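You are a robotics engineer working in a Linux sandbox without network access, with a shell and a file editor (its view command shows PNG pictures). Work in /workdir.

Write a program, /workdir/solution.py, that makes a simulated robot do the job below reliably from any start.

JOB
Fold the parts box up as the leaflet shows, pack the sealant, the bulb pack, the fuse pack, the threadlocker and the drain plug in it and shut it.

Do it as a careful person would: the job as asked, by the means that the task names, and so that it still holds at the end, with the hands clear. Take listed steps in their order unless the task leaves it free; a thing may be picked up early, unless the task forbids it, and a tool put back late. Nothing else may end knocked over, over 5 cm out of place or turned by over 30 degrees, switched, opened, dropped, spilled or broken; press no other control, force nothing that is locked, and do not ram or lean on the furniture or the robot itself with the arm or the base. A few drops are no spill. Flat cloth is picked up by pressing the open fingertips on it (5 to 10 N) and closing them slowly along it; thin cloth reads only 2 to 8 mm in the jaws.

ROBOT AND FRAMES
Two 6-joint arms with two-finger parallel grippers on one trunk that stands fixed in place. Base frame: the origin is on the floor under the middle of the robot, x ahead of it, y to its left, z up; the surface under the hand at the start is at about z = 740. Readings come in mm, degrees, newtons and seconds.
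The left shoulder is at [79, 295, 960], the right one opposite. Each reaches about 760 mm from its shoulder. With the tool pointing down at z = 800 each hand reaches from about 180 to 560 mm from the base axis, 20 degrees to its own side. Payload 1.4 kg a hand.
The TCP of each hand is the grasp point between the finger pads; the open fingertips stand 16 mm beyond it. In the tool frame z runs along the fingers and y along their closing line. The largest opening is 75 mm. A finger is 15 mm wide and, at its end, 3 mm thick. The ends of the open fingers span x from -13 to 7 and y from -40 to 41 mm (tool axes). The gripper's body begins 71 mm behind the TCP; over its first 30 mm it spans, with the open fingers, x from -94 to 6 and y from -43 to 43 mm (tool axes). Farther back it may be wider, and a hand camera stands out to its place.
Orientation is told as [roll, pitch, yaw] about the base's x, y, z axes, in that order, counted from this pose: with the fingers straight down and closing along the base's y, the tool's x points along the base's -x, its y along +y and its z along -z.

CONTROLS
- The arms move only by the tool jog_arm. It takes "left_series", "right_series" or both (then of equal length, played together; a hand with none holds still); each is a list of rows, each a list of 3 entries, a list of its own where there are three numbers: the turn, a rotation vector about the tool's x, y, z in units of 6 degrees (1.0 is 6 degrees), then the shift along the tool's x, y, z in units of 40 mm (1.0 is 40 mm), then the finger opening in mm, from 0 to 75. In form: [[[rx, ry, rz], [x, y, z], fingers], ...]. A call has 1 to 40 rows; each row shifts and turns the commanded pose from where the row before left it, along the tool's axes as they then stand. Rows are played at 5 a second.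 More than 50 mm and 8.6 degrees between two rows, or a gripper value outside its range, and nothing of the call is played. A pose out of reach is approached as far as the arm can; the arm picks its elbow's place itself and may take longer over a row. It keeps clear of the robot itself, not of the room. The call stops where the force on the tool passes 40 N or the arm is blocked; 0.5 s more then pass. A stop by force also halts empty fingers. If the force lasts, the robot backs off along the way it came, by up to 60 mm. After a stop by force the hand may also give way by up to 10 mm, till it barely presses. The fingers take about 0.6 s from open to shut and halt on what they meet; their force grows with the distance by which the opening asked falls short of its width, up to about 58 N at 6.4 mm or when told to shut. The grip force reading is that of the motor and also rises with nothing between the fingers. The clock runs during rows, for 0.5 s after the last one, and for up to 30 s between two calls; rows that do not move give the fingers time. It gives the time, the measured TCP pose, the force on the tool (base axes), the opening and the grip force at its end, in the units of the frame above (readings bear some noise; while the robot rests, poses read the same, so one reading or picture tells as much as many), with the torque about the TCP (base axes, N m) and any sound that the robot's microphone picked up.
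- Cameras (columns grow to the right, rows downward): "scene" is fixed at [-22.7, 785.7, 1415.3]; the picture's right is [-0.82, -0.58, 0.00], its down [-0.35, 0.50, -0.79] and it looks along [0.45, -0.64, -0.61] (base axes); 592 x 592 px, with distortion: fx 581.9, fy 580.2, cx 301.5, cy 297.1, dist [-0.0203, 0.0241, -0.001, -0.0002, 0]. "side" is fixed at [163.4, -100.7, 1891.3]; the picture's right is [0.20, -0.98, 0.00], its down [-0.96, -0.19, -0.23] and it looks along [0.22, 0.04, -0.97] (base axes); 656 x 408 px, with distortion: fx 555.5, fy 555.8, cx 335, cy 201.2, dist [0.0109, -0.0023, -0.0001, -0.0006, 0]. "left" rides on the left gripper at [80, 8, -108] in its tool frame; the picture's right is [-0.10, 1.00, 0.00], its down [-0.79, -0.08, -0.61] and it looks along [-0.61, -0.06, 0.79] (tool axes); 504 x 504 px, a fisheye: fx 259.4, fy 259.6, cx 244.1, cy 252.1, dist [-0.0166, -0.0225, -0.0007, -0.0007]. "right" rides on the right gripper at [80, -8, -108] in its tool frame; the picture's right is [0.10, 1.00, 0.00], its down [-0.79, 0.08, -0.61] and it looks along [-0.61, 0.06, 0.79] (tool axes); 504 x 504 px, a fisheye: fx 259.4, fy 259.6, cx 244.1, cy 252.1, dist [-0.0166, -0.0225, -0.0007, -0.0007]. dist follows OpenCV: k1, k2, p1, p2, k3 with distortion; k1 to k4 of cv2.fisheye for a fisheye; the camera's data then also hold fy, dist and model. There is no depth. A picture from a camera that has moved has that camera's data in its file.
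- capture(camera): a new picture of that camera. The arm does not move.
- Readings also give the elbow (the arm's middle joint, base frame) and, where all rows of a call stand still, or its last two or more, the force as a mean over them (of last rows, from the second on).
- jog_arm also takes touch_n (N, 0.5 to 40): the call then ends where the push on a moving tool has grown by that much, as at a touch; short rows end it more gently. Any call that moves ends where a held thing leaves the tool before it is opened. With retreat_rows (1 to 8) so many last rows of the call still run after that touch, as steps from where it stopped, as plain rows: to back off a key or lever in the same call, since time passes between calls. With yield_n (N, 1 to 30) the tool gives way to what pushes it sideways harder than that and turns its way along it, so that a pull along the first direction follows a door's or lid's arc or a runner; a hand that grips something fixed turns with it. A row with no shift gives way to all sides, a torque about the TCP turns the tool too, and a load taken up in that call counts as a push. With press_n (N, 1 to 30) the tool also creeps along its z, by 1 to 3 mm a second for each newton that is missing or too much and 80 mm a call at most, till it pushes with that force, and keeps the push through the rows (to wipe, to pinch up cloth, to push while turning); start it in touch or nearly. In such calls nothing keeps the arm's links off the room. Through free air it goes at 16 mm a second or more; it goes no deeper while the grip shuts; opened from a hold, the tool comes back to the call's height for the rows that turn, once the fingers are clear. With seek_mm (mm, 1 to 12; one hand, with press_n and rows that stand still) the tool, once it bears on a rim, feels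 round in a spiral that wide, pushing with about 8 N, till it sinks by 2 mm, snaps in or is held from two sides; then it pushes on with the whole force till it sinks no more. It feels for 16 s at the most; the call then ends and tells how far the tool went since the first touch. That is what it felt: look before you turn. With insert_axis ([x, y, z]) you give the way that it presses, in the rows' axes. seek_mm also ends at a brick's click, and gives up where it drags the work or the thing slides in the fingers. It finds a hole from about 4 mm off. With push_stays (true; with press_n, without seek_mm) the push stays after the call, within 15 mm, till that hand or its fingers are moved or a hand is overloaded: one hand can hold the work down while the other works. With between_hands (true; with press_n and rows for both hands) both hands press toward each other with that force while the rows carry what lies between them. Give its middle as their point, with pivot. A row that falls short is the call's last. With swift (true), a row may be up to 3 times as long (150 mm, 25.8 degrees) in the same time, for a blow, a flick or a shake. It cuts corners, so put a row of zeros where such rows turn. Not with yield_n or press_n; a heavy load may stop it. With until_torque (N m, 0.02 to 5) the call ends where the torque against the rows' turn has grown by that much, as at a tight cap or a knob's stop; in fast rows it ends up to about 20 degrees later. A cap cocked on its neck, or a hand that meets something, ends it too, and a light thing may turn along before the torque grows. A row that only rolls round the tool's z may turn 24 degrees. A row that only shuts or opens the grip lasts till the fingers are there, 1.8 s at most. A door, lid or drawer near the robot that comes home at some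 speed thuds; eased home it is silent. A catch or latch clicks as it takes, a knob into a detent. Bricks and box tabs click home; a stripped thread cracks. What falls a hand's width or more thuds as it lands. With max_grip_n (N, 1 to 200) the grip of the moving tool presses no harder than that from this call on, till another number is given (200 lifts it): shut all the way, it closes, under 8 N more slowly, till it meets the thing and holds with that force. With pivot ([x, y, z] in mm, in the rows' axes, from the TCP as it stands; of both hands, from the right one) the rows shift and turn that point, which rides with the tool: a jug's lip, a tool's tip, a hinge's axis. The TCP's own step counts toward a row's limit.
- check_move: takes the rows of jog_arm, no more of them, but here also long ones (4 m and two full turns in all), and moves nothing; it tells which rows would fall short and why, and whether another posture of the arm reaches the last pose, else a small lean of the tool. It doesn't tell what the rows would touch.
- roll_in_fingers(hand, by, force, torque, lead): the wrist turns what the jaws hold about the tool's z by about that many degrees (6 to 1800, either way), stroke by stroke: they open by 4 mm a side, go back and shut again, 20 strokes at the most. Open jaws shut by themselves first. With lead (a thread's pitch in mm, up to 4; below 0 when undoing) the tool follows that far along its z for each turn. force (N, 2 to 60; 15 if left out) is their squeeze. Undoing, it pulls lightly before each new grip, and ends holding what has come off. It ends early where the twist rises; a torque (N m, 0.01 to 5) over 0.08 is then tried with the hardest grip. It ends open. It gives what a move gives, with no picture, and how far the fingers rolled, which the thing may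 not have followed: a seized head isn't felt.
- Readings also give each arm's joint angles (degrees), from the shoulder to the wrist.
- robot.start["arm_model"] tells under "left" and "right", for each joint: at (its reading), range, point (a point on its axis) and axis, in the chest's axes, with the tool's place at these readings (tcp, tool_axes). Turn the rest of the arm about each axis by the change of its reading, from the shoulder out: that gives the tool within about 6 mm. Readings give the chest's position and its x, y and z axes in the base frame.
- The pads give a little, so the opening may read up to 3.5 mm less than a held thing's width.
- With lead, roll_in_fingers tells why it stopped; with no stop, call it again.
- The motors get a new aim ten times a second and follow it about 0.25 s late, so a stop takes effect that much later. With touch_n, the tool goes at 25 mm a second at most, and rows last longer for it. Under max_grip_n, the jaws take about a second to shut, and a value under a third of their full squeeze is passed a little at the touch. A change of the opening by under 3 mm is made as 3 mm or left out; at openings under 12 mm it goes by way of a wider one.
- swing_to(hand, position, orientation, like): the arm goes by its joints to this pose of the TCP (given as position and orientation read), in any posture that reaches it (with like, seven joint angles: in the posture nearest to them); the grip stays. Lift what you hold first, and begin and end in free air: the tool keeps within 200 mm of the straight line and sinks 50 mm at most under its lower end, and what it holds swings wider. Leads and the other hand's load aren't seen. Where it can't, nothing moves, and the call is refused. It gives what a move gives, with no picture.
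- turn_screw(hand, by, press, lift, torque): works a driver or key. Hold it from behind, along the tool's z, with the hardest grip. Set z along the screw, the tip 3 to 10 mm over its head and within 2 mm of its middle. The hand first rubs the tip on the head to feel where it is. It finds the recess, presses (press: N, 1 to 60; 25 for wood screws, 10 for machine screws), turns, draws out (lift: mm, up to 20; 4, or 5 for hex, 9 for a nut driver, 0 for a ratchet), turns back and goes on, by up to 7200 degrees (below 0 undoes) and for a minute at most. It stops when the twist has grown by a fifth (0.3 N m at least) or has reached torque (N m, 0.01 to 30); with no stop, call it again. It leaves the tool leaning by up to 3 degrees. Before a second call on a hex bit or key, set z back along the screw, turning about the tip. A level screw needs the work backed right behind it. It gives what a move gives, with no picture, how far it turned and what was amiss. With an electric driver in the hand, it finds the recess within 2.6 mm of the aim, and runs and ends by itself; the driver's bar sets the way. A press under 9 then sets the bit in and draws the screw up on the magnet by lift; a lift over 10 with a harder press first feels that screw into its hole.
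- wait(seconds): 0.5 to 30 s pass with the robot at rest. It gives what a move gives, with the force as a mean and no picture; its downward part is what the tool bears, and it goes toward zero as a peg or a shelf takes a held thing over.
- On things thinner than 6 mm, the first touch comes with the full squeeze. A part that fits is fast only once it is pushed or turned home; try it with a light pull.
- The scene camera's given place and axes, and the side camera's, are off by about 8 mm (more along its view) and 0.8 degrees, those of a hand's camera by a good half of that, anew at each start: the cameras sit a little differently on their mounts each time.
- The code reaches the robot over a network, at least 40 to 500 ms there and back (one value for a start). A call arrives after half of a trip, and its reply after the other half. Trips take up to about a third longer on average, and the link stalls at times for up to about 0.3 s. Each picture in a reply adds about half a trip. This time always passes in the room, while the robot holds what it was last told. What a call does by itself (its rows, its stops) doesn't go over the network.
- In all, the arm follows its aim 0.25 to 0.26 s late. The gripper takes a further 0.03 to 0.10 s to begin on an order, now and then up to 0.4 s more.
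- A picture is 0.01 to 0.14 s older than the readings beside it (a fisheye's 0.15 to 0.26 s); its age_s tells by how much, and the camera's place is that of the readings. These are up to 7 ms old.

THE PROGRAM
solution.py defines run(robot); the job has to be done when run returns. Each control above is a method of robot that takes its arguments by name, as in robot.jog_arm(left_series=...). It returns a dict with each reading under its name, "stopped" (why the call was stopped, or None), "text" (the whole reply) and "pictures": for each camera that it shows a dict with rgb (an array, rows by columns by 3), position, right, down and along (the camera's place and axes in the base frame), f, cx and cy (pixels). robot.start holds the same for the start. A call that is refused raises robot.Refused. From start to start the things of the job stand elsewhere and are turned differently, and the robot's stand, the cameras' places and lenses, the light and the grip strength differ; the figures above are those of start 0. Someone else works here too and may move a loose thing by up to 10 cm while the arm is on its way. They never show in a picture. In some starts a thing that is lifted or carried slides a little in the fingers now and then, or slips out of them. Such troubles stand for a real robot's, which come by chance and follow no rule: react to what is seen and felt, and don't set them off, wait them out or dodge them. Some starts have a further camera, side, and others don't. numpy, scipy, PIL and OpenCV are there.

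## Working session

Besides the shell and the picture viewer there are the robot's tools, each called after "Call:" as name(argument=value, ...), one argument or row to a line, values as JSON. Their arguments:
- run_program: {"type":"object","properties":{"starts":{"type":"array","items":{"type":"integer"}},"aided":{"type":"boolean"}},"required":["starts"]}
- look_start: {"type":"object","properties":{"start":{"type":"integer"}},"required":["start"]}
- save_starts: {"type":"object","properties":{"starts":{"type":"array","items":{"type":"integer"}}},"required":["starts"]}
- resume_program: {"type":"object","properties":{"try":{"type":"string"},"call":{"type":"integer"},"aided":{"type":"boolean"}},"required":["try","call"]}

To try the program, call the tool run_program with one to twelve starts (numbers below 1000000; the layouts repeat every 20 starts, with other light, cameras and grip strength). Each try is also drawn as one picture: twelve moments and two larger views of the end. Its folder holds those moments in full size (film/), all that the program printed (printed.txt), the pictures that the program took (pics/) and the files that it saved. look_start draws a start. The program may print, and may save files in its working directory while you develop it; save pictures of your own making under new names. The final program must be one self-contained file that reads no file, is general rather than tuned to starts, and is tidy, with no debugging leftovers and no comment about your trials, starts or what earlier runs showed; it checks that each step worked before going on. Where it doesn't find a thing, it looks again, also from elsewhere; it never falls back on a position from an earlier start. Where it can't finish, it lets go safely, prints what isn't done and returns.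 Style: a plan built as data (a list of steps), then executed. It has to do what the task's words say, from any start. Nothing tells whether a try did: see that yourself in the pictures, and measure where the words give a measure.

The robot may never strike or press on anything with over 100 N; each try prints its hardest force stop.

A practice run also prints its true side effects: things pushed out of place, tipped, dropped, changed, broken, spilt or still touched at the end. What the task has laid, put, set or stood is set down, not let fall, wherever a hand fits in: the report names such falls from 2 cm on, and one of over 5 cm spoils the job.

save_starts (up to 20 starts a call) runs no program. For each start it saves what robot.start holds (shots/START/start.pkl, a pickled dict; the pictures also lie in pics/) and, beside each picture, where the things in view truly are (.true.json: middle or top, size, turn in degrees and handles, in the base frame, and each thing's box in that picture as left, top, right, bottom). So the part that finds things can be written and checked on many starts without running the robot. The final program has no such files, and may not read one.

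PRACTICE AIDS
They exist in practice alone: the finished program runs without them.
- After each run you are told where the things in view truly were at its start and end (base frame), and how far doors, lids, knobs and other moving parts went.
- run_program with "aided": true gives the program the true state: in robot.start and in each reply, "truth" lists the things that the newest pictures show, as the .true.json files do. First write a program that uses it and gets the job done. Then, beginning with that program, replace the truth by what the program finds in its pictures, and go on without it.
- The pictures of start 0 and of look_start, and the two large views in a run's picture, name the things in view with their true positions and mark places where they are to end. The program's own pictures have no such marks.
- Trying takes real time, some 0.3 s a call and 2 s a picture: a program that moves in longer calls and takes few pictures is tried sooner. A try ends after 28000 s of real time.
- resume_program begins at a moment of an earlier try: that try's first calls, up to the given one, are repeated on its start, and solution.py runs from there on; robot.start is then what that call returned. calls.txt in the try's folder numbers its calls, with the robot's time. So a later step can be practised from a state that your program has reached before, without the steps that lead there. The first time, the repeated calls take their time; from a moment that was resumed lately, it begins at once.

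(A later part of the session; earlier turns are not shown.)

```bash
cd /workdir/runs && for s in 0 1 2 17; do echo "=== $s"; cut -c1-170 061_start$s/notes.txt | head -40; done
```

```text
=== 0
[0] @0 t0 look round
  stand [597, 126] edge 189.0 station [372, -38] {'seal': [486, -312], 'bulb': [422, -202], 'fuse': [570, -216], 'thre': [588, 494], 'drai': [497, 385]}
[1] @42 t107 make room and bring the blank near [379, 63] 3
  #45 bulb 0.48 at [421, -202] e[0, 0] -1
  #56 bulb 0.54 at [422, -385] e[0, -3] -1
  #58 seal 0.70 at [484, -310] e[-2, 1] 0
  #68 seal 0.75 at [542, -386] e[1, -4] -1
  #71 drai 0.82 at [494, 386] e[-2, 2] 0
  #81 drai 0.81 at [494, 429] e[-3, 3] 0
  ! While trying to make room and bring the blank near: a move was cut short: 76.0 is not a number from 0 to 75.
  ! The right hand is not free yet: a move was cut short: 76.0 is not a number from 0 to 75.
  FAILED
[1] @85 t215 make room and bring the blank near [379, 63] 3
  ! While trying to make room and bring the blank near: a move was cut short: 76.0 is not a number from 0 to 75.
  ! The right hand is not free yet: a move was cut short: 76.0 is not a number from 0 to 75.
  FAILED
[1] @88 t220 make room and bring the blank near [379, 63] 3
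  ! While trying to make room and bring the blank near: a move was cut short: 76.0 is not a number from 0 to 75.
  ! The right hand is not free yet: a move was cut short: 76.0 is not a number from 0 to 75.
  FAILED
[1] @91 t224 make room and bring the blank near [379, 63] 3
  ! While trying to make room and bring the blank near: a move was cut short: 76.0 is not a number from 0 to 75.
  ! The right hand is not free yet: a move was cut short: 76.0 is not a number from 0 to 75.
  FAILED
  ! The right hand is not free yet: a move was cut short: 76.0 is not a number from 0 to 75.
=== 1
[0] @0 t0 look round
  stand [573, -87] edge 0.0 station [372, -38] {'seal': [536, -404], 'bulb': [220, -378], 'fuse': [498, -259], 'thre': [403, 442], 'drai': [405, 257]}
[1] @42 t109 make room and bring the blank near [320, -112] 9
  #45 drai 0.65 at [404, 256] e[-2, -1] 0
  #56 drai 0.84 at [346, 414] e[-2, 2] 0
  #58 thre 0.60 at [403, 443] e[-1, 1] 0
  #69 thre 0.58 at [421, 459] e[-1, 1] 1
  ! While trying to make room and bring the blank near: a move was cut short: 76.0 is not a number from 0 to 75.
  ! The right hand is not free yet: a move was cut short: 76.0 is not a number from 0 to 75.
  FAILED
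[1] @73 t188 make room and bring the blank near [320, -112] 9
  ! While trying to make room and bring the blank near: a move was cut short: 76.0 is not a number from 0 to 75.
  ! The right hand is not free yet: a move was cut short: 76.0 is not a number from 0 to 75.
  FAILED
[1] @76 t193 make room and bring the blank near [320, -112] 9
  ! While trying to make room and bring the blank near: a move was cut short: 76.0 is not a number from 0 to 75.
  ! The right hand is not free yet: a move was cut short: 76.0 is not a number from 0 to 75.
  FAILED
[1] @79 t198 make room and bring the blank near [320, -112] 9
  ! While trying to make room and bring the blank near: a move was cut short: 76.0 is not a number from 0 to 75.
  ! The right hand is not free yet: a move was cut short: 76.0 is not a number from 0 to 75.
  FAILED
  ! The right hand is not free yet: a move was cut short: 76.0 is not a number from 0 to 75.
=== 2
[0] @0 t0 look round
  stand [705, -27] edge 240.0 station [372, -38] {'seal': [540, -398], 'bulb': [395, -418], 'fuse': [646, -482], 'thre': [447, 391], 'drai': [525, 239]}
[1] @42 t98 make room and bring the blank near [470, -124] 19
  #45 thre 0.50 at [446, 392] e[0, 2] -1
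  #56 thre 0.56 at [434, 430] e[-1, 3] -2
  #58 drai 0.87 at [478, 274] e[0, 1] 0
  #60 drai 0.87 at [479, 276] e[1, 3] 0
  #71 drai 0.85 at [524, 416] e[0, 4] 0
[2] @87 t195 break the crease of the inner wall [373, -40] 0
  #96 ok 112/0.92 e [-3, -2] WT18(5) IW0(14)
[3] @96 t217 break the crease of the far side [372, -41] 0
  #98 ok 92/0.86 WT17(5) IW0(14)
  #105 ok 121/0.99 e [2, -1] WT17(5) IW0(14) FS2(0)
  FAILED
[3] @105 t236 break the crease of the far side [375, -39] 0
  #107 ok 93/0.88 e [2, -2] WT17(5) IW0(14)
  #113 ok 122/0.99 WT17(5) IW0(14) FS2(0)
  FAILED
[3] @113 t252 break the crease of the far side [374, -40] 0
  #115 ok 93/0.90 WT16(5) IW0(14)
  #121 ok 118/0.99 e [2, -1] WT16(5) IW0(14) FS19(16)~3
[4] @121 t267 break the crease of the near side [370, -38] -2
  #123 ok 130/0.96 WT16(5) IW0(14)
  ! While trying to break the crease of the near side: a move was cut short: row 1 (row 1: the arm would meet the robot's body; short by 17.0 mm and 0.0 degrees).
  #127 ok 124/0.95 WT16(5) IW0(14) NS-1(0)~5
  FAILED
[4] @127 t274 break the crease of the near side [367, -35] -1
  #129 ok 132/0.96 WT16(5) IW0(14)
  ! While trying to break the crease of the near side: a move was cut short: row 1 (row 1: the arm would meet the robot's body; short by 17.0 mm and 1.0 degrees).
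  #133 ok 131/0.96 WT16(5) IW0(14) NS-2(0)~5
  FAILED
[4] @133 t279 break the crease of the near side [367, -35] -1
  #135 ok 127/0.96 WT16(5) IW0(14)
  ! While trying to break the crease of the near side: a move was cut short: row 5 (row 5: the arm would meet the robot's body; short by 9.0 mm and 1.0 degrees).
  ! The right hand is not free yet: a move was cut short: row 4 (row 4: the arm would meet the robot's body; short by 7.0 mm and 0.0 degrees).
  #141 ok 103/0.96 WT16(5) IW0(14) NS-0(0)~5
  FAILED
[4] @141 t287 break the crease of the near side [367, -37] -1
  #143 ok 132/0.92 WT15(5) IW0(14)
  ! While trying to break the crease of the near side: a move was cut short: row 1 (row 1: the arm would meet the robot's body; short by 15.0 mm and 1.0 degrees).
=== 17
[0] @0 t0 look round
  stand [516, -6] edge 0.0 station [340, -38] {'seal': [352, -337], 'bulb': [536, -306], 'fuse': [355, -487], 'thre': [522, 309], 'drai': [369, 316]}
[1] @42 t106 make room and bring the blank near [294, -48] -8
  #45 seal 0.72 at [349, -339] e[-4, -3] -0
  #56 seal 0.75 at [346, -386] e[-3, -2] 0
  #59 drai 0.85 at [368, 314] e[-2, 0] 0
  #70 drai 0.69 at [361, 413] e[-1, 1] 0
  #72 thre 0.64 at [520, 308] e[0, 0] -1
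  #82 thre 0.71 at [512, 431] e[-1, 1] -1
  #85 bulb 0.77 at [532, -302] e[0, 0] -1
  #95 bulb 0.47 at [527, -384] e[-1, -2] 2
[2] @111 t264 break the crease of the inner wall [341, -38] 0
  #120 ok 112/0.93 e [-3, -3] WT18(4)~3 IW0(15)
[3] @120 t288 break the crease of the far side [340, -40] 0
  #122 ok 95/0.87 WT18(4) IW0(15)
  #128 ok 121/0.99 WT18(4) IW0(15) FS19(18)~4
[4] @128 t308 break the crease of the near side [344, -37] 0
  ! While trying to break the crease of the near side: a move was cut short: row 10 (row 10: the arm would meet the robot's body; short by 18.0 mm and 2.0 degrees).
  #133 NO 163/0.90 WT17(4) IW0(15) NS6(0)~5
  #135 ok 183/1.00 WT17(4) IW0(15) NS1(0)
  FAILED
[4] @135 t319 break the crease of the near side [343, -35] 0
   STOP 136 approach:1172 stopped in row 10 (right hand): the arm was blocked (arm near the robot's body); the commanded pose is now the measured one
  ! While trying to break the crease of the near side: a move was cut short: stopped in row 10 (right hand): the arm was blocked (arm near the robot's body); the commande
  #139 ok 147/0.88 WT17(4) IW0(15) NS2(0)~4
  FAILED
[4] @139 t325 break the crease of the near side [341, -37] 0
  ! While trying to break the crease of the near side: a move was cut short: row 2 (row 2: the arm would meet the robot's body; short by 5.0 mm and 1.0 degrees).
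  #144 NO 179/0.92 WT17(4) IW0(15) NS4(0)~5
  #146 ok 180/0.99 WT17(4) IW0(15) NS1(0)
  FAILED
[4] @146 t334 break the crease of the near side [343, -35] 0
   STOP 147 approach:1172 stopped in row 10 (right hand): the arm was blocked (arm near the robot's body); the commanded pose is now the measured one
  ! While trying to break the crease of the near side: a move was cut short: stopped in row 10 (right hand): the arm was blocked (arm near the robot's body); the commande
  #150 ok 154/0.88 WT17(4) IW0(15) NS2(0)~4
  FAILED
```

```bash
cd /workdir && cat > dev/lg.py <<'EOF'
"""lg.py run lo hi : jog calls;  lg.py run lo hi pics [W]: pictures with fitted edges"""
from dj import *
from vt import draw,sheet
def load2(run):
    d=sorted(glob.glob('/workdir/runs/'+run) or glob.glob('/workdir/runs/'+run+'*'))[-1];base,log=pickle.load(open(d+'/log2.pkl','rb'));return {base+i:e for i,e in enumerate(log) if i}
def arms_of(k,r=None):
    out={}
    for h,x in k['extra']['arms'].items():
        a=Arm.__new__(Arm);a.name=h;a.side=SIDE[h];a.__dict__.update(x);a.usual=joints_for(a.side,frame(FINGERS_DOWN,(345,295*a.side,935)))[0];a.set_errors(x['errors']);out[h]=a
        if r and h+'_position' in r: a.note(r)
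    return out
def view_at(e):
    n,k,r=e;A=arms_of(k);a=A[k['camera']];p=dict(r['pictures'][a.name]);p['rgb']=cv2.imdecode(p['rgb'],1)
    a.read=joints_for(a.side,camera_pose(p)@inverse(a.told_camera))[0]
    return view_of(Shot(a,p,{x:(x.read,x.width) for x in A.values()}))
def truth_box(e):
    T=Box(e[1]['extra']['box'].pose,dict(e[1]['extra']['box'].angles));T.angles.update(truth_into(T,e[2].get('truth',[])));return T
if __name__=='__main__':
    L=load2(sys.argv[1]);lo,hi=int(sys.argv[2]),int(sys.argv[3]);ims=[]
    for i in range(lo,hi+1):
        if i not in L: continue
        n,k,r=L[i]
        if len(sys.argv)>4:
            if n=='capture' and k['camera'] in SIDE:
                W=int(sys.argv[5]) if len(sys.argv)>5 else 400;v=view_at(L[i])
                if sys.argv[4]=='raw':
                    m=cv2.resize(v.lens['rgb'][::-1,::-1,::-1],(W,W),interpolation=cv2.INTER_CUBIC).copy();cv2.putText(m,str(i),(5,18),0,.6,(0,255,255),2);ims.append(m)
                else: ims.append(draw(v,k.get('after') or k['extra']['box'],W,str(i)))
        elif n=='jog_arm':
            A=arms_of(k,r);B=inverse(k['extra']['box'].pose)
            for h,a in A.items():
                if h+'_series' in k:
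                    T=B@a.pose;f=apply(T,[fingertip(1,a.width),fingertip(-1,a.width)]);m=apply(T,fingertip())-apply(B@a.aim,fingertip())
                    print(i,k['at'],h[0],len(k[h+'_series']),np.round(f[0],1),np.round(f[1],1),'miss',r1(m),'F',r1(B[:3,:3]@a.force),'w',a.width,r[h+'_finger_force'],(r['stopped'] or '')[:60],[str(v)[:90] for q,v in r.items() if 'reach' in q] or '',r.get('heard',''))
        elif n=='capture':
            T=Box(k['extra']['box'].pose);g=truth_into(T,r.get('truth',[]));print(i,'cap',k['camera'][0],'true',r1(T.pose[:2,3]),r1(heading(T.pose)),'est',np.round(k.get('after',k['extra']['box']).pose[:3,3],1),{short(n):r1(v) for n,v in g.items() if abs(v)>2})
    if ims: sheet(ims,min(len(ims),1600//ims[0].shape[0]))
EOF
cd dev && python lg.py 061_start2 97 127
```

```text
97 approach:1172 r 32 [ 96.3 -53.5  38. ] [166.2 -53.6  34.7] miss [4, 1, 0] F [-6, -2, 1] w 70.0 0.0   
98 cap r true [375, -39] 0 est [376.3 -40.6 742.2] {'WT': 5, 'IW': 14}
99 approach:1177 r 1 [ 93.1 -54.6  39.6] [163.  -54.3  35.2] miss [0, 0, 1] F [2, 0, 0] w 70.0 0.0   
100 break_crease:1322 r 2 [ 92.  -54.6  11.4] [161.8 -54.2   6.9] miss [-1, 0, -1] F [0, 0, 2] w 70.0 0.1   
101 break_crease:1323 r 6 [ 85.5 -53.3  -1.9] [155.3 -52.1  -6.5] miss [-7, 2, -5] F [3, 1, 21] w 70.0 0.0   
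102 break_crease:1324 r 5 [ 89.6 -53.   -1.3] [150.  -52.2  -4.7] miss [-3, 2, -5] F [4, 0, 19] w 60.5 10.9   
103 break_crease:1325 r 8 [ 80.8 -54.3  -3.2] [101.9 -53.9  11.1] miss [-24, 0, -17] F [3, 2, 16] w 25.5 0.0   
104 break_crease:1327 r 15 [ 91.9 -54.3  51. ] [150.5 -54.1  86.7] miss [-1, 0, -2] F [0, 0, -2] w 68.6 0.1   
105 cap r true [373, -38] 0 est [375.4 -39.5 740.7] {'WT': 5, 'IW': 14}
106 approach:1172 r 18 [ 91.7 -54.2  40.2] [160.2 -54.1  36.3] miss [-2, 0, 2] F [-6, -2, 0] w 68.6 0.0   
107 cap r true [373, -38] 0 est [374.9 -39.7 741.9] {'WT': 5, 'IW': 14}
108 break_crease:1322 r 2 [ 91.7 -54.5  12.8] [160.2 -54.4   8.6] miss [-2, 0, 0] F [3, 1, 2] w 68.6 0.1   
109 break_crease:1323 r 6 [ 85.  -53.9  -1.5] [153.1 -53.2  -6.7] miss [-9, 1, -5] F [1, 0, 21] w 68.3 0.1   
110 break_crease:1324 r 5 [ 91.3 -53.   -1.2] [150.  -52.5  -4.3] miss [-2, 1, -4] F [1, -2, 18] w 58.8 14.1   
111 break_crease:1325 r 8 [ 82.8 -53.7  -3.1] [102.7 -53.4  10.5] miss [-23, 1, -17] F [2, 0, 18] w 24.1 0.1   
112 break_crease:1327 r 15 [ 90.7 -54.7  50.8] [149.  -54.6  86.4] miss [-2, 0, -2] F [-2, 0, -2] w 68.3 0.0   
113 cap r true [373, -38] 0 est [374.3 -39.5 740.7] {'WT': 5, 'IW': 14}
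114 approach:1172 r 18 [ 91.8 -54.8  40. ] [160.  -54.7  36. ] miss [-2, -1, 2] F [-6, -3, 0] w 68.3 0.0   
115 cap r true [373, -38] 0 est [374.1 -39.8 742. ] {'WT': 5, 'IW': 14}
116 break_crease:1322 r 2 [ 91.7 -54.7  13.1] [159.8 -54.6   8.7] miss [-2, 0, 1] F [-5, -1, 2] w 68.3 0.1   
117 break_crease:1323 r 6 [ 85.  -53.2  -0.1] [152.8 -52.5  -5.7] miss [-9, 1, -4] F [-1, -1, 23] w 68.0 0.1   
118 break_crease:1324 r 5 [ 91.4 -53.1  -1.1] [149.8 -52.5  -4.4] miss [-2, 1, -4] F [5, 0, 18] w 58.5 8.8   
119 break_crease:1325 r 8 [ 84.7 -53.6  -3.2] [113.3 -53.5  17.5] miss [-16, 1, -14] F [5, 0, 16] w 35.3 0.1   
120 break_crease:1327 r 15 [ 90.6 -55.   53.5] [149.  -54.9  89. ] miss [-2, -1, 0] F [0, 0, -2] w 68.3 0.0   
121 cap r true [368, -37] -1 est [370.3 -38.4 740.8] {'FS': 16, 'WT': 5, 'IW': 14}
122 approach:1172 r 12 [-161.7  -62.1   34.4] [-93.5 -61.5  38. ] miss [0, -2, 1] F [1, 3, -1] w 68.3 0.1   
123 cap r true [368, -37] -1 est [366.8 -35.8 740.7] {'WT': 5, 'IW': 14}
124 break_crease:1322 r 2 [-160.2  -64.3   33.4] [-92.  -64.4  36.9] miss [1, -4, 26] F [2, 2, -1] w 68.3 0.0  ["row 1 (row 1: the arm would meet the robot's body; short by 17.0 mm and 0.0 degrees)"] 
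125 back_off:1071 l 3 [-42.9 374.1 205.9] [-42.4 360.4 205.8] miss [1, 2, 6] F [0, -1, -2] w 13.7 0.1   
126 back_off:1071 r 3 [-160.2  -64.5   33.4] [-92.  -64.5  37. ] miss [0, 0, 0] F [1, 2, 0] w 68.3 0.0   
127 cap r true [368, -37] -1 est [366.9 -35.5 741.1] {'WT': 5, 'IW': 14}
```

```bash
cd /workdir && (cd dev && python lg.py 061_start17 114 128 | grep -E "132[345]"; python lg.py 061_start2 88 96 | grep -E "132[345]"; python - <<'EOF'
from vt import *
log=load('052')
n=0
for i,(k,a,r) in enumerate(log[:110]):
    if k=='jog_arm' and a.get('max_grip_n')==12.5:
        h='left' if 'left_series' in a else 'right'
        print(i,h,r[h+'_grip_width'],r[h+'_finger_force'],'->',log[i+1][2][h+'_grip_width'],log[i+1][2][h+'_finger_force'])
EOF
) ; for f in runs/0[01]*/solution.py runs/02*/solution.py; do echo -n "$(basename $(dirname $f)):$(grep -c . $f) "; done
```

```text
116 break_crease:1323 r 5 [ -21.3 -127.1    2.9] [ -20.3 -200.2   -0. ] miss [-7, -1, 0] F [-1, -1, 22] w 73.1 0.0   
117 break_crease:1324 r 5 [ -20.7 -128.9    3. ] [ -20.3 -191.9    0.2] miss [-6, -3, 0] F [-1, -5, 18] w 63.0 9.4   
118 break_crease:1325 r 9 [ -19.8 -131.4    3.9] [ -19.8 -164.1   43.2] miss [-6, -3, -3] F [-3, -10, 20] w 51.1 12.2   
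124 break_crease:1323 r 6 [ 81.4 -55.6   2.7] [150.9 -54.8  -3.4] miss [-12, -1, -2] F [0, 1, 22] w 69.8 0.1   
125 break_crease:1324 r 5 [ 86.5 -56.    0.6] [148.  -55.4  -3.4] miss [-5, -2, -3] F [4, 0, 19] w 61.6 10.8   
126 break_crease:1325 r 8 [ 84.8 -56.9  -0.1] [123.7 -56.8  29. ] miss [-11, -3, -7] F [5, -1, 20] w 48.6 0.0   
92 break_crease:1323 r 5 [ -19.9 -126.7    0.2] [ -19.3 -199.1   -2.8] miss [-5, 0, -2] F [-1, 0, 21] w 72.5 0.1   
93 break_crease:1324 r 5 [ -19.5 -128.7    0.2] [ -19.3 -191.4   -2.5] miss [-5, -2, -3] F [-3, -5, 21] w 62.7 9.9   
94 break_crease:1325 r 9 [ -18.  -130.9    2.2] [ -18.3 -163.5   41.7] miss [-4, -2, -5] F [-3, -10, 19] w 51.2 10.6   
24 right 63.5 13.7 -> 49.7 7.0
31 right 59.7 8.7 -> 42.4 0.1
38 right 58.6 13.4 -> 48.9 0.1
46 left 47.0 15.4 -> 40.5 15.2
53 left 51.6 13.3 -> 42.1 4.1
60 left 55.6 12.2 -> 42.4 4.3
002_start0:38 003_start0:38 004_start0:25 005_start0:18 006_start0:22 007_start0:22 008_start0:22 009_start0:21 010_start0:20 011_start0:19 012_start4:36 013_start0:21 014_start0:21 015_start0:30 016_start0:30 017_start0:25 018_start0:38 019_start0:38 020_start0:41 021_start0:18 022_start0:18 023_start0:18 024_start0:23 025_start0:25 026_start0:27 027_start0:27 028_start0:28 029_start0:12 
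```

```bash
cd /workdir && python - <<'EOF'
p='/workdir/src/p4_motion.py';s=open(p).read()
s=s.replace("new_opening = opening if way.opening is None else way.opening","new_opening = opening if way.opening is None else min(75, way.opening)")
open(p,'w').write(s)
EOF
cat > dev/ex1.py <<'EOF'
from dj import *
def true_angle(job,name,cam='scene'):
    r=job.bench.hands.robot.capture(camera=cam);T=Box(job.bench.box.pose);return truth_into(T,r['truth']).get(name,np.nan)
def crack(job,arm,name,along,yaw,pitch=0,angles=(3,6,9,12,18,24,30,36,42),press=21,grip=12.5,tilt=3.5,inward=.25,behind=8,cam='scene',reach=None):
    s=job.folder;b=job.bench;panel=PANELS[name];out,axis=panel.outward,fold_axis(name);span=(reach or panel.length)+behind;inner=-np.sign(rz(yaw)[:,1]@out)
    point=panel.hinge+abs(axis)*along-behind*out+Z*(CARD/2-1)
    def rolled(by,opening,height=0,force=0,command=None):
        at=fingertip(inner,opening)+vec(6*(pitch>0),0,0);pose=about(point,axis,by-tilt)@hand_pose(point,yaw,pitch,at=at)
        return s.way(shifted(pose,Z*height),opening if command is None else command,-force*(Z+out*inward),at)
    wide,tight=min(75,span+7),span-3
    def rep(by):
        T=inverse(b.box.pose)@arm.pose;f=apply(T,[fingertip(inner,arm.width),fingertip(-inner,arm.width)])-panel.hinge*(1,1,0);r=b.hands.robot.log[-1][2]
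        note(f"   {by}: in {f[0]@out:.1f},{f[0][2]:.1f} out {f[1]@out:.1f},{f[1][2]:.1f} roll {math.degrees(math.atan2((f[1]-f[0])[2],(f[1]-f[0])@out)):.1f} w {arm.width} g {r[arm.name+'_finger_force']} true {true_angle(job,name,cam):.1f}")
    note(name,dict(along=along,pitch=pitch,press=press,grip=grip,tilt=tilt,inward=inward,behind=behind))
    b.approach(arm,lambda:rolled(0,wide,35));b.move(arm,rolled(0,wide,9),step=20);b.move(arm,rolled(0,wide),rolled(0,wide,force=press),step=4)
    b.move(arm,rolled(0,tight,force=press,command=0),still=4,max_grip_n=grip);rep(0)
    for by in angles:
        b.move(arm,rolled(by,tight,force=press,command=0),step=12,rotation=6.5);rep(by)
        if arm.width<span-16: break
    b.move(arm,rolled(by,tight,force=press,command=wide),rolled(by,wide),rolled(by/2,wide,50),step=15,still=2);note('   rest',true_angle(job,name,cam))
def probe(job,arm,pose,opening):
    """why the robot would not take this pose"""
    rows=[];last=arm.sent
    for p in between(last,pose,2): m=inverse(last)@p;last=p;rows.append([(turn_of(m[:3,:3])/6).tolist(),(m[:3,3]/40).tolist(),opening])
    return job.bench.hands.robot.r.check_move(**{arm.name+'_series':rows})
EOF
cat > solution.py <<'EOF'
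import sys; sys.path.insert(0,'/workdir/dev')
from ex1 import *
def plan(job):
    R=job.folder.front
    note(probe(job,R,hand_pose((235,-100,750),90),68)['text'][:600])
    small=(3,6,9,12,15)
    crack(job,R,'far side',-60,90,15,small,cam='left')
    crack(job,R,'far side',-60,90,0,small,cam='left')
    crack(job,R,'far side',-60,90,15,small,tilt=2,cam='left')
    crack(job,R,'far side',-60,90,15,small,grip=18,press=28,cam='left')
    crack(job,R,'far side',-60,90,15,cam='left')
def run(robot): dev_run(robot,resume=('061_start2',96),plan=plan,finish=False)
EOF
```

```text
(no output)
```

Call:
resume_program(
  try="061_start2",
  call=96,
  aided=true,
)

```text
start 2: the program ran to its end; ended at 303 s after 100 calls; force stops 0; side effects: none; picture: runs/062_start2/film.png
truly, at the start (base frame, mm): parts box middle [470.0, -123.0, 741.0], turned 19.0 degrees; sealant middle [541.0, -396.0, 751.0], turned 0.0 degrees; parts box inside top [469.0, -122.0, 743.0], turned 19.0 degrees; bulb pack middle [395.0, -419.0, 751.0], turned 130.0 degrees; fuse pack middle [648.0, -480.0, 749.0], turned -171.0 degrees; threadlocker middle [433.0, 400.0, 750.0], turned 143.0 degrees; drain plug middle [523.0, 240.0, 751.0], turned -11.0 degrees; parts box lid flap middle [371.0, 170.0, 741.0], turned to 0.0 degrees (shut 90.0, open 0.0); parts box left front ear middle [383.0, -266.0, 741.0], turned to -0.0 degrees (shut 90.0, open 0.0); parts box lid middle [402.0, 77.0, 741.0], turned to 0.0 degrees (shut 90.0, open 0.0); parts box right lid wing middle [513.0, 118.0, 741.0], turned to 0.0 degrees (shut 90.0, open 0.0); parts box left lid wing middle [290.0, 43.0, 741.0], turned to 0.0 degrees (shut 90.0, open 0.0); parts box inner wall middle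 [523.0, -282.0, 741.0], turned to -0.0 degrees (shut 90.0, open 0.0)
truly, at the end (base frame, mm): parts box middle [365.0, -38.0, 742.0], turned -2.0 degrees; sealant middle [541.0, -396.0, 751.0], turned 0.0 degrees; parts box inside top [365.0, -36.0, 743.0], turned -2.0 degrees; bulb pack middle [395.0, -419.0, 751.0], turned 130.0 degrees; fuse pack middle [648.0, -480.0, 749.0], turned -171.0 degrees; threadlocker middle [419.0, 427.0, 750.0], turned -180.0 degrees; drain plug middle [524.0, 412.0, 751.0], turned -35.0 degrees; parts box right front ear middle [489.0, -149.0, 748.0], turned to 0.0 degrees (shut 90.0, open 0.0); parts box right side middle [492.0, -41.0, 748.0], turned to 14.9 degrees (shut 90.0, open 0.0); parts box front wall middle [362.0, -146.0, 742.0], turned to 0.0 degrees (shut 90.0, open 0.0); parts box wall top middle [361.0, -176.0, 742.0], turned to 5.3 degrees (shut 90.0, open 0.0); parts box right back ear middle [495.0, 66.0, 748.0], turned to 0.0 degrees (shut 90.0, open 0.0); parts box inner wall middle [360.0, -204.0, 751.0], turned to 13.8 degrees (shut 90.0, open 0.0); parts box back wall middle [368.0, 70.0, 742.0], turned to 0.0 degrees (shut 90.0, open 0.0); parts box lid flap middle [373.0, 272.0, 741.0], turned to 0.0 degrees (shut 90.0, open 0.0); parts box lid middle [370.0, 173.0, 741.0], turned to -0.0 degrees (shut 90.0, open 0.0)
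truly, parts that move: parts box lid flap turns from 90 (shut) to 0 (open) degrees: 0 at the start, 0 to 0 on the way, 0 at the end; parts box left front ear turns from 90 (shut) to 0 (open) degrees: -0 at the start, -0 to -0 on the way, 0 at the end; parts box lid turns from 90 (shut) to 0 (open) degrees: 0 at the start, 0 to 0 on the way, -0 at the end; parts box right lid wing turns from 90 (shut) to 0 (open) degrees: 0 at the start, 0 to 0 on the way, 0 at the end; parts box left lid wing turns from 90 (shut) to 0 (open) degrees: 0 at the start, 0 to 0 on the way, 0 at the end; parts box inner wall turns from 90 (shut) to 0 (open) degrees: -0 at the start, -0 to 38.8 on the way, 13.8 at the end; parts box left side turns from 90 (shut) to 0 (open) degrees: 0 at the start, 0 to 0 on the way, 0 at the end; parts box wall top turns from 90 (shut) to 0 (open) degrees: -0 at the start, -0.1 to 18.6 on the way, 5.3 at the end
fails [] left None t 302
```

```bash
cd /workdir/runs && grep -v "^  #" $(ls -d */ | tail -1)notes.txt | cut -c1-400
```

```text
every row is in reach
far side {'along': -60, 'pitch': 15, 'press': 21, 'grip': 12.5, 'tilt': 3.5, 'inward': 0.25, 'behind': 8}
   0: in -10.9,-1.1 out 48.4,-4.4 roll -3.2 w 59.4 g 10.9 true -0.0
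   3: in -13.0,-2.2 out 46.4,-3.3 roll -1.1 w 59.4 g 11.1 true 2.7
   6: in -13.7,-2.1 out 45.4,-0.3 roll 1.7 w 59.1 g 10.0 true 5.9
   9: in -14.3,-2.3 out 44.6,2.6 roll 4.8 w 59.1 g 9.3 true 9.6
   12: in -14.6,-2.4 out 43.7,5.3 roll 7.5 w 58.8 g 8.6 true 12.9
   15: in -15.5,-2.6 out 42.4,7.9 roll 10.3 w 58.8 g 7.8 true 16.1
   rest 0.1
far side {'along': -60, 'pitch': 0, 'press': 21, 'grip': 12.5, 'tilt': 3.5, 'inward': 0.25, 'behind': 8}
   0: in -12.6,-2.3 out 49.7,-5.4 roll -2.9 w 62.4 g 11.2 true 0.2
   3: in -14.0,-2.3 out 48.2,-3.0 roll -0.7 w 62.2 g 10.7 true 3.2
   6: in -14.8,-2.6 out 47.3,-0.0 roll 2.4 w 62.2 g 10.3 true 6.8
   9: in -16.4,-2.9 out 45.6,2.0 roll 4.6 w 62.2 g 9.9 true 9.8
   12: in -17.1,-3.1 out 44.2,5.2 roll 7.7 w 61.9 g 8.0 true 13.6
   15: in -17.5,-3.4 out 43.0,8.1 roll 10.8 w 61.6 g 14.5 true 17.5
   rest 1.8
far side {'along': -60, 'pitch': 15, 'press': 21, 'grip': 12.5, 'tilt': 2, 'inward': 0.25, 'behind': 8}
   0: in -17.1,-2.0 out 45.8,-5.2 roll -2.9 w 63.0 g 13.3 true 2.2
   3: in -17.6,-1.9 out 45.1,-1.7 roll 0.2 w 62.7 g 13.1 true 5.9
   6: in -18.5,-2.3 out 44.2,1.1 roll 3.1 w 62.7 g 11.8 true 9.6
   9: in -19.0,-2.5 out 43.1,3.9 roll 5.9 w 62.4 g 10.4 true 13.0
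   12: in -19.3,-2.3 out 42.1,7.0 roll 8.6 w 62.2 g 10.2 true 16.6
   15: in -20.1,-2.5 out 40.6,9.7 roll 11.3 w 61.9 g 8.8 true 19.9
   rest 3.3
far side {'along': -60, 'pitch': 15, 'press': 28, 'grip': 18, 'tilt': 3.5, 'inward': 0.25, 'behind': 8}
   0: in -14.1,-4.2 out 45.6,-7.8 roll -3.5 w 59.9 g 15.4 true 3.5
   3: in -14.5,-3.9 out 45.1,-5.1 roll -1.2 w 59.6 g 14.5 true 6.3
   6: in -15.7,-4.2 out 43.7,-2.4 roll 1.7 w 59.4 g 15.0 true 9.8
   9: in -16.4,-4.0 out 42.8,0.7 roll 4.6 w 59.4 g 14.6 true 13.3
   12: in -16.8,-4.2 out 41.8,3.2 roll 7.2 w 59.1 g 15.5 true 16.4
   15: in -16.9,-4.1 out 40.6,6.4 roll 10.3 w 58.5 g 14.7 true 20.1
   rest 4.3
far side {'along': -60, 'pitch': 15, 'press': 21, 'grip': 12.5, 'tilt': 3.5, 'inward': 0.25, 'behind': 8}
   0: in -11.4,-0.9 out 47.9,-4.3 roll -3.2 w 59.4 g 10.4 true 4.3
   3: in -13.0,-1.8 out 46.1,-2.7 roll -0.9 w 59.1 g 10.1 true 7.3
   6: in -14.2,-1.9 out 44.9,0.2 roll 2.0 w 59.1 g 9.5 true 10.9
   9: in -14.5,-2.2 out 44.1,2.8 roll 4.9 w 58.8 g 8.2 true 14.3
   12: in -14.3,-1.8 out 43.1,6.2 roll 8.0 w 58.0 g 11.4 true 18.1
   18: in -17.1,-2.5 out 37.2,10.2 roll 13.2 w 55.7 g 10.9 true 21.7
   24: in -17.9,-2.5 out 34.4,15.3 roll 18.9 w 55.2 g 8.5 true 28.2
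   30: in -17.8,-2.7 out 30.7,19.9 roll 25.0 w 53.5 g 8.5 true 34.6
   36: in -18.0,-2.6 out 23.6,22.1 roll 30.6 w 48.4 g 9.6 true 34.9
   42: in -18.7,-2.7 out 20.4,25.8 roll 36.0 w 48.4 g 10.1 true 40.3
   rest 14.9
```

```bash
cd /workdir && cat > solution.py <<'EOF'
import sys; sys.path.insert(0,'/workdir/dev')
from ex1 import *
def limit(job,R,f,opening):
    lo,hi=190,290
    while hi-lo>2:
        x=(lo+hi)/2;T=f(x);rows=[];last=R.sent
        for p in (shifted(T,vec(70,0,60)),shifted(T,vec(70,0,0)),T): m=inverse(last)@p;last=p;rows.append([(turn_of(m[:3,:3])/6).tolist(),(m[:3,3]/40).tolist(),opening])
        t=job.bench.hands.robot.r.check_move(right_series=rows)['text']
        if 'every row' in t: hi=x
        else: lo=x;why=t
    B=arm_balls(-1,joints_for(-1,f(hi))[0],opening);g=[gap_to_block(b[None],*CHEST_PLATE) for b in B]
    return f"{hi:.0f}(g{min(g):.0f}#{np.argmin(g)}{'' if 'body' in why else '?'})"
def plan(job):
    R=job.folder.front
    for yaw,pitch,roll,op in ((90,0,0,68),(90,0,0,30),(90,0,4,68),(90,0,-4,68),(90,15,0,68),(90,30,0,68),(90,40,0,68),(90,-15,0,68),(80,0,0,68),(100,0,0,68),(80,30,0,68),(100,30,0,68)):
        note(yaw,pitch,roll,op,*[limit(job,R,lambda x:hand_pose((x,-100,z),yaw,pitch,roll),op) for z in (780,742,715)])
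    for kw,rot in ((dict(),6.5),(dict(),2),(dict(grip=17,press=26),6.5),(dict(grip=17,press=21),6.5),(dict(inward=0),6.5)):
        for k in range(2): crack(job,R,'far side',-60,90,15,(11,),cam='left',rot=rot,**kw)
def run(robot): dev_run(robot,resume=('061_start2',96),plan=plan,finish=False)
EOF
sed -i "s/cam='scene',reach=None):/cam='scene',reach=None,rot=6.5):/; s/step=12,rotation=6.5);rep(by)/step=12,rotation=rot);rep(by)/" dev/ex1.py
```

```text
(no output)
```

Call:
resume_program(
  try="061_start2",
  call=96,
  aided=true,
)

```text
start 2: the program ran to its end; ended at 346 s after 318 calls; force stops 0; side effects: none; picture: runs/063_start2/film.png
truly, at the start (base frame, mm): parts box middle [470.0, -123.0, 741.0], turned 19.0 degrees; sealant middle [541.0, -396.0, 751.0], turned 0.0 degrees; parts box inside top [469.0, -122.0, 743.0], turned 19.0 degrees; bulb pack middle [395.0, -419.0, 751.0], turned 130.0 degrees; fuse pack middle [648.0, -480.0, 749.0], turned -171.0 degrees; threadlocker middle [433.0, 400.0, 750.0], turned 143.0 degrees; drain plug middle [523.0, 240.0, 751.0], turned -11.0 degrees; parts box lid flap middle [371.0, 170.0, 741.0], turned to 0.0 degrees (shut 90.0, open 0.0); parts box left front ear middle [383.0, -266.0, 741.0], turned to -0.0 degrees (shut 90.0, open 0.0); parts box lid middle [402.0, 77.0, 741.0], turned to 0.0 degrees (shut 90.0, open 0.0); parts box right lid wing middle [513.0, 118.0, 741.0], turned to 0.0 degrees (shut 90.0, open 0.0); parts box left lid wing middle [290.0, 43.0, 741.0], turned to 0.0 degrees (shut 90.0, open 0.0); parts box inner wall middle [523.0, -282.0, 741.0], turned to -0.0 degrees (shut 90.0, open 0.0)
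truly, at the end (base frame, mm): parts box middle [368.0, -39.0, 742.0], turned -1.0 degrees; sealant middle [541.0, -396.0, 751.0], turned 0.0 degrees; parts box inside top [368.0, -37.0, 743.0], turned -1.0 degrees; bulb pack middle [395.0, -419.0, 751.0], turned 130.0 degrees; fuse pack middle [648.0, -480.0, 749.0], turned -171.0 degrees; threadlocker middle [419.0, 427.0, 750.0], turned -180.0 degrees; drain plug middle [524.0, 412.0, 751.0], turned -35.0 degrees; parts box right front ear middle [494.0, -149.0, 742.0], turned to 0.1 degrees (shut 90.0, open 0.0); parts box right side middle [496.0, -42.0, 742.0], turned to 0.0 degrees (shut 90.0, open 0.0); parts box front wall middle [366.0, -147.0, 742.0], turned to 0.0 degrees (shut 90.0, open 0.0); parts box wall top middle [365.0, -177.0, 742.0], turned to 5.3 degrees (shut 90.0, open 0.0); parts box inner wall middle [365.0, -205.0, 751.0], turned to 13.8 degrees (shut 90.0, open 0.0); parts box right back ear middle [498.0, 66.0, 742.0], turned to 0.0 degrees (shut 90.0, open 0.0); parts box back wall middle [370.0, 69.0, 741.0], turned to -0.0 degrees (shut 90.0, open 0.0); parts box lid flap middle [374.0, 271.0, 741.0], turned to 0.0 degrees (shut 90.0, open 0.0); parts box left front ear middle [238.0, -144.0, 742.0], turned to 0.0 degrees (shut 90.0, open 0.0)
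truly, parts that move: parts box lid flap turns from 90 (shut) to 0 (open) degrees: 0 at the start, 0 to 0 on the way, 0 at the end; parts box left front ear turns from 90 (shut) to 0 (open) degrees: -0 at the start, -0 to -0 on the way, 0 at the end; parts box lid turns from 90 (shut) to 0 (open) degrees: 0 at the start, 0 to 0 on the way, 0 at the end; parts box right lid wing turns from 90 (shut) to 0 (open) degrees: 0 at the start, 0 to 0 on the way, 0 at the end; parts box left lid wing turns from 90 (shut) to 0 (open) degrees: 0 at the start, 0 to 0 on the way, 0 at the end; parts box inner wall turns from 90 (shut) to 0 (open) degrees: -0 at the start, -0 to 13.8 on the way, 13.8 at the end; parts box wall top turns from 90 (shut) to 0 (open) degrees: 5.2 at the start, 5.2 to 5.3 on the way, 5.3 at the end; parts box front wall turns from 90 (shut) to 0 (open) degrees: -0.1 at the start, -0.1 to 0.1 on the way, 0 at the end
fails [] left None t 346
```

```bash
cd /workdir/runs && grep -v "^  #" $(ls -d */ | tail -1)notes.txt | cut -c1-200 | sed "s/'along': -60, 'pitch': 15, //"
```

```text
90 0 0 68 226(g16#4) 226(g16#5) 226(g21#7)
90 0 0 30 226(g31#16) 226(g28#16) 226(g28#16)
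90 0 4 68 218(g12#4) 218(g12#4) 218(g17#7)
90 0 -4 68 231(g17#5) 231(g17#5) 231(g23#7)
90 15 0 68 223(g13#4) 224(g14#5) 224(g16#7)
90 30 0 68 223(g13#4) 224(g14#5) 224(g16#7)
90 40 0 68 223(g13#4) 223(g13#5) 223(g15#7)
90 -15 0 68 226(g16#4) 226(g17#4) 224(g27#16)
80 0 0 68 228(g19#4) 228(g20#4) 228(g31#16)
100 0 0 68 238(g17#7) 238(g17#7) 238(g20#7)
80 30 0 68 232(g19#4) 232(g20#4) 229(g26#6)
100 30 0 68 218(g9#5) 229(g15#7) 229(g15#7)
far side {'press': 21, 'grip': 12.5, 'tilt': 3.5, 'inward': 0.25, 'behind': 8}
   0: in -10.7,-1.9 out 47.7,-5.3 roll -3.4 w 58.5 g 11.9 true 0.0
   11: in -13.3,-2.4 out 44.3,4.2 roll 6.5 w 58.0 g 10.7 true 11.7
   rest 0.0
far side {'press': 21, 'grip': 12.5, 'tilt': 3.5, 'inward': 0.25, 'behind': 8}
   0: in -10.1,-1.6 out 47.5,-5.0 roll -3.4 w 57.7 g 11.5 true -0.0
   11: in -13.3,-2.6 out 43.7,4.4 roll 6.9 w 57.4 g 9.0 true 11.9
   rest 0.1
far side {'press': 21, 'grip': 12.5, 'tilt': 3.5, 'inward': 0.25, 'behind': 8}
   0: in -12.6,-1.8 out 48.3,-5.3 roll -3.4 w 61.0 g 8.2 true 0.0
   11: in -15.0,-2.2 out 44.7,5.1 roll 7.0 w 60.2 g 12.8 true 12.4
   rest 0.1
far side {'press': 21, 'grip': 12.5, 'tilt': 3.5, 'inward': 0.25, 'behind': 8}
   0: in -11.8,-1.3 out 48.4,-4.6 roll -3.1 w 60.2 g 12.8 true 0.1
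   11: in -15.3,-2.1 out 44.2,5.1 roll 6.9 w 59.9 g 10.3 true 12.4
   rest 0.0
far side {'press': 26, 'grip': 17, 'tilt': 3.5, 'inward': 0.25, 'behind': 8}
   0: in -15.6,-3.3 out 46.2,-6.9 roll -3.3 w 61.9 g 13.9 true 0.2
   11: in -17.4,-3.8 out 43.5,3.0 roll 6.4 w 61.3 g 13.7 true 12.0
   rest 0.1
far side {'press': 26, 'grip': 17, 'tilt': 3.5, 'inward': 0.25, 'behind': 8}
   0: in -13.9,-3.5 out 45.9,-6.9 roll -3.2 w 59.9 g 13.8 true 0.4
   11: in -16.5,-3.7 out 42.5,3.2 roll 6.6 w 59.4 g 13.7 true 12.2
   rest 0.0
far side {'press': 21, 'grip': 17, 'tilt': 3.5, 'inward': 0.25, 'behind': 8}
   0: in -11.7,-1.0 out 47.8,-4.3 roll -3.2 w 59.6 g 13.7 true 0.0
   11: in -13.9,-2.1 out 40.2,4.8 roll 7.2 w 54.6 g 11.4 true 10.8
   rest 0.0
far side {'press': 21, 'grip': 17, 'tilt': 3.5, 'inward': 0.25, 'behind': 8}
   0: in -9.7,-1.2 out 47.9,-4.4 roll -3.2 w 57.7 g 15.4 true 0.0
   11: in -11.1,-2.0 out 44.1,4.9 roll 7.1 w 55.7 g 12.7 true 11.9
   rest 0.2
far side {'press': 21, 'grip': 12.5, 'tilt': 3.5, 'inward': 0, 'behind': 8}
   0: in -8.6,-0.8 out 51.9,-2.9 roll -2.0 w 60.5 g 13.0 true 0.6
   11: in -9.9,-0.3 out 49.7,8.0 roll 7.9 w 60.2 g 10.9 true 12.4
   rest 0.1
far side {'press': 21, 'grip': 12.5, 'tilt': 3.5, 'inward': 0, 'behind': 8}
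   0: in -7.1,-0.4 out 52.4,-2.8 roll -2.3 w 59.6 g 12.2 true 0.2
   11: in -8.9,-0.2 out 50.0,7.6 roll 7.5 w 59.4 g 10.4 true 11.7
   rest 0.0
```

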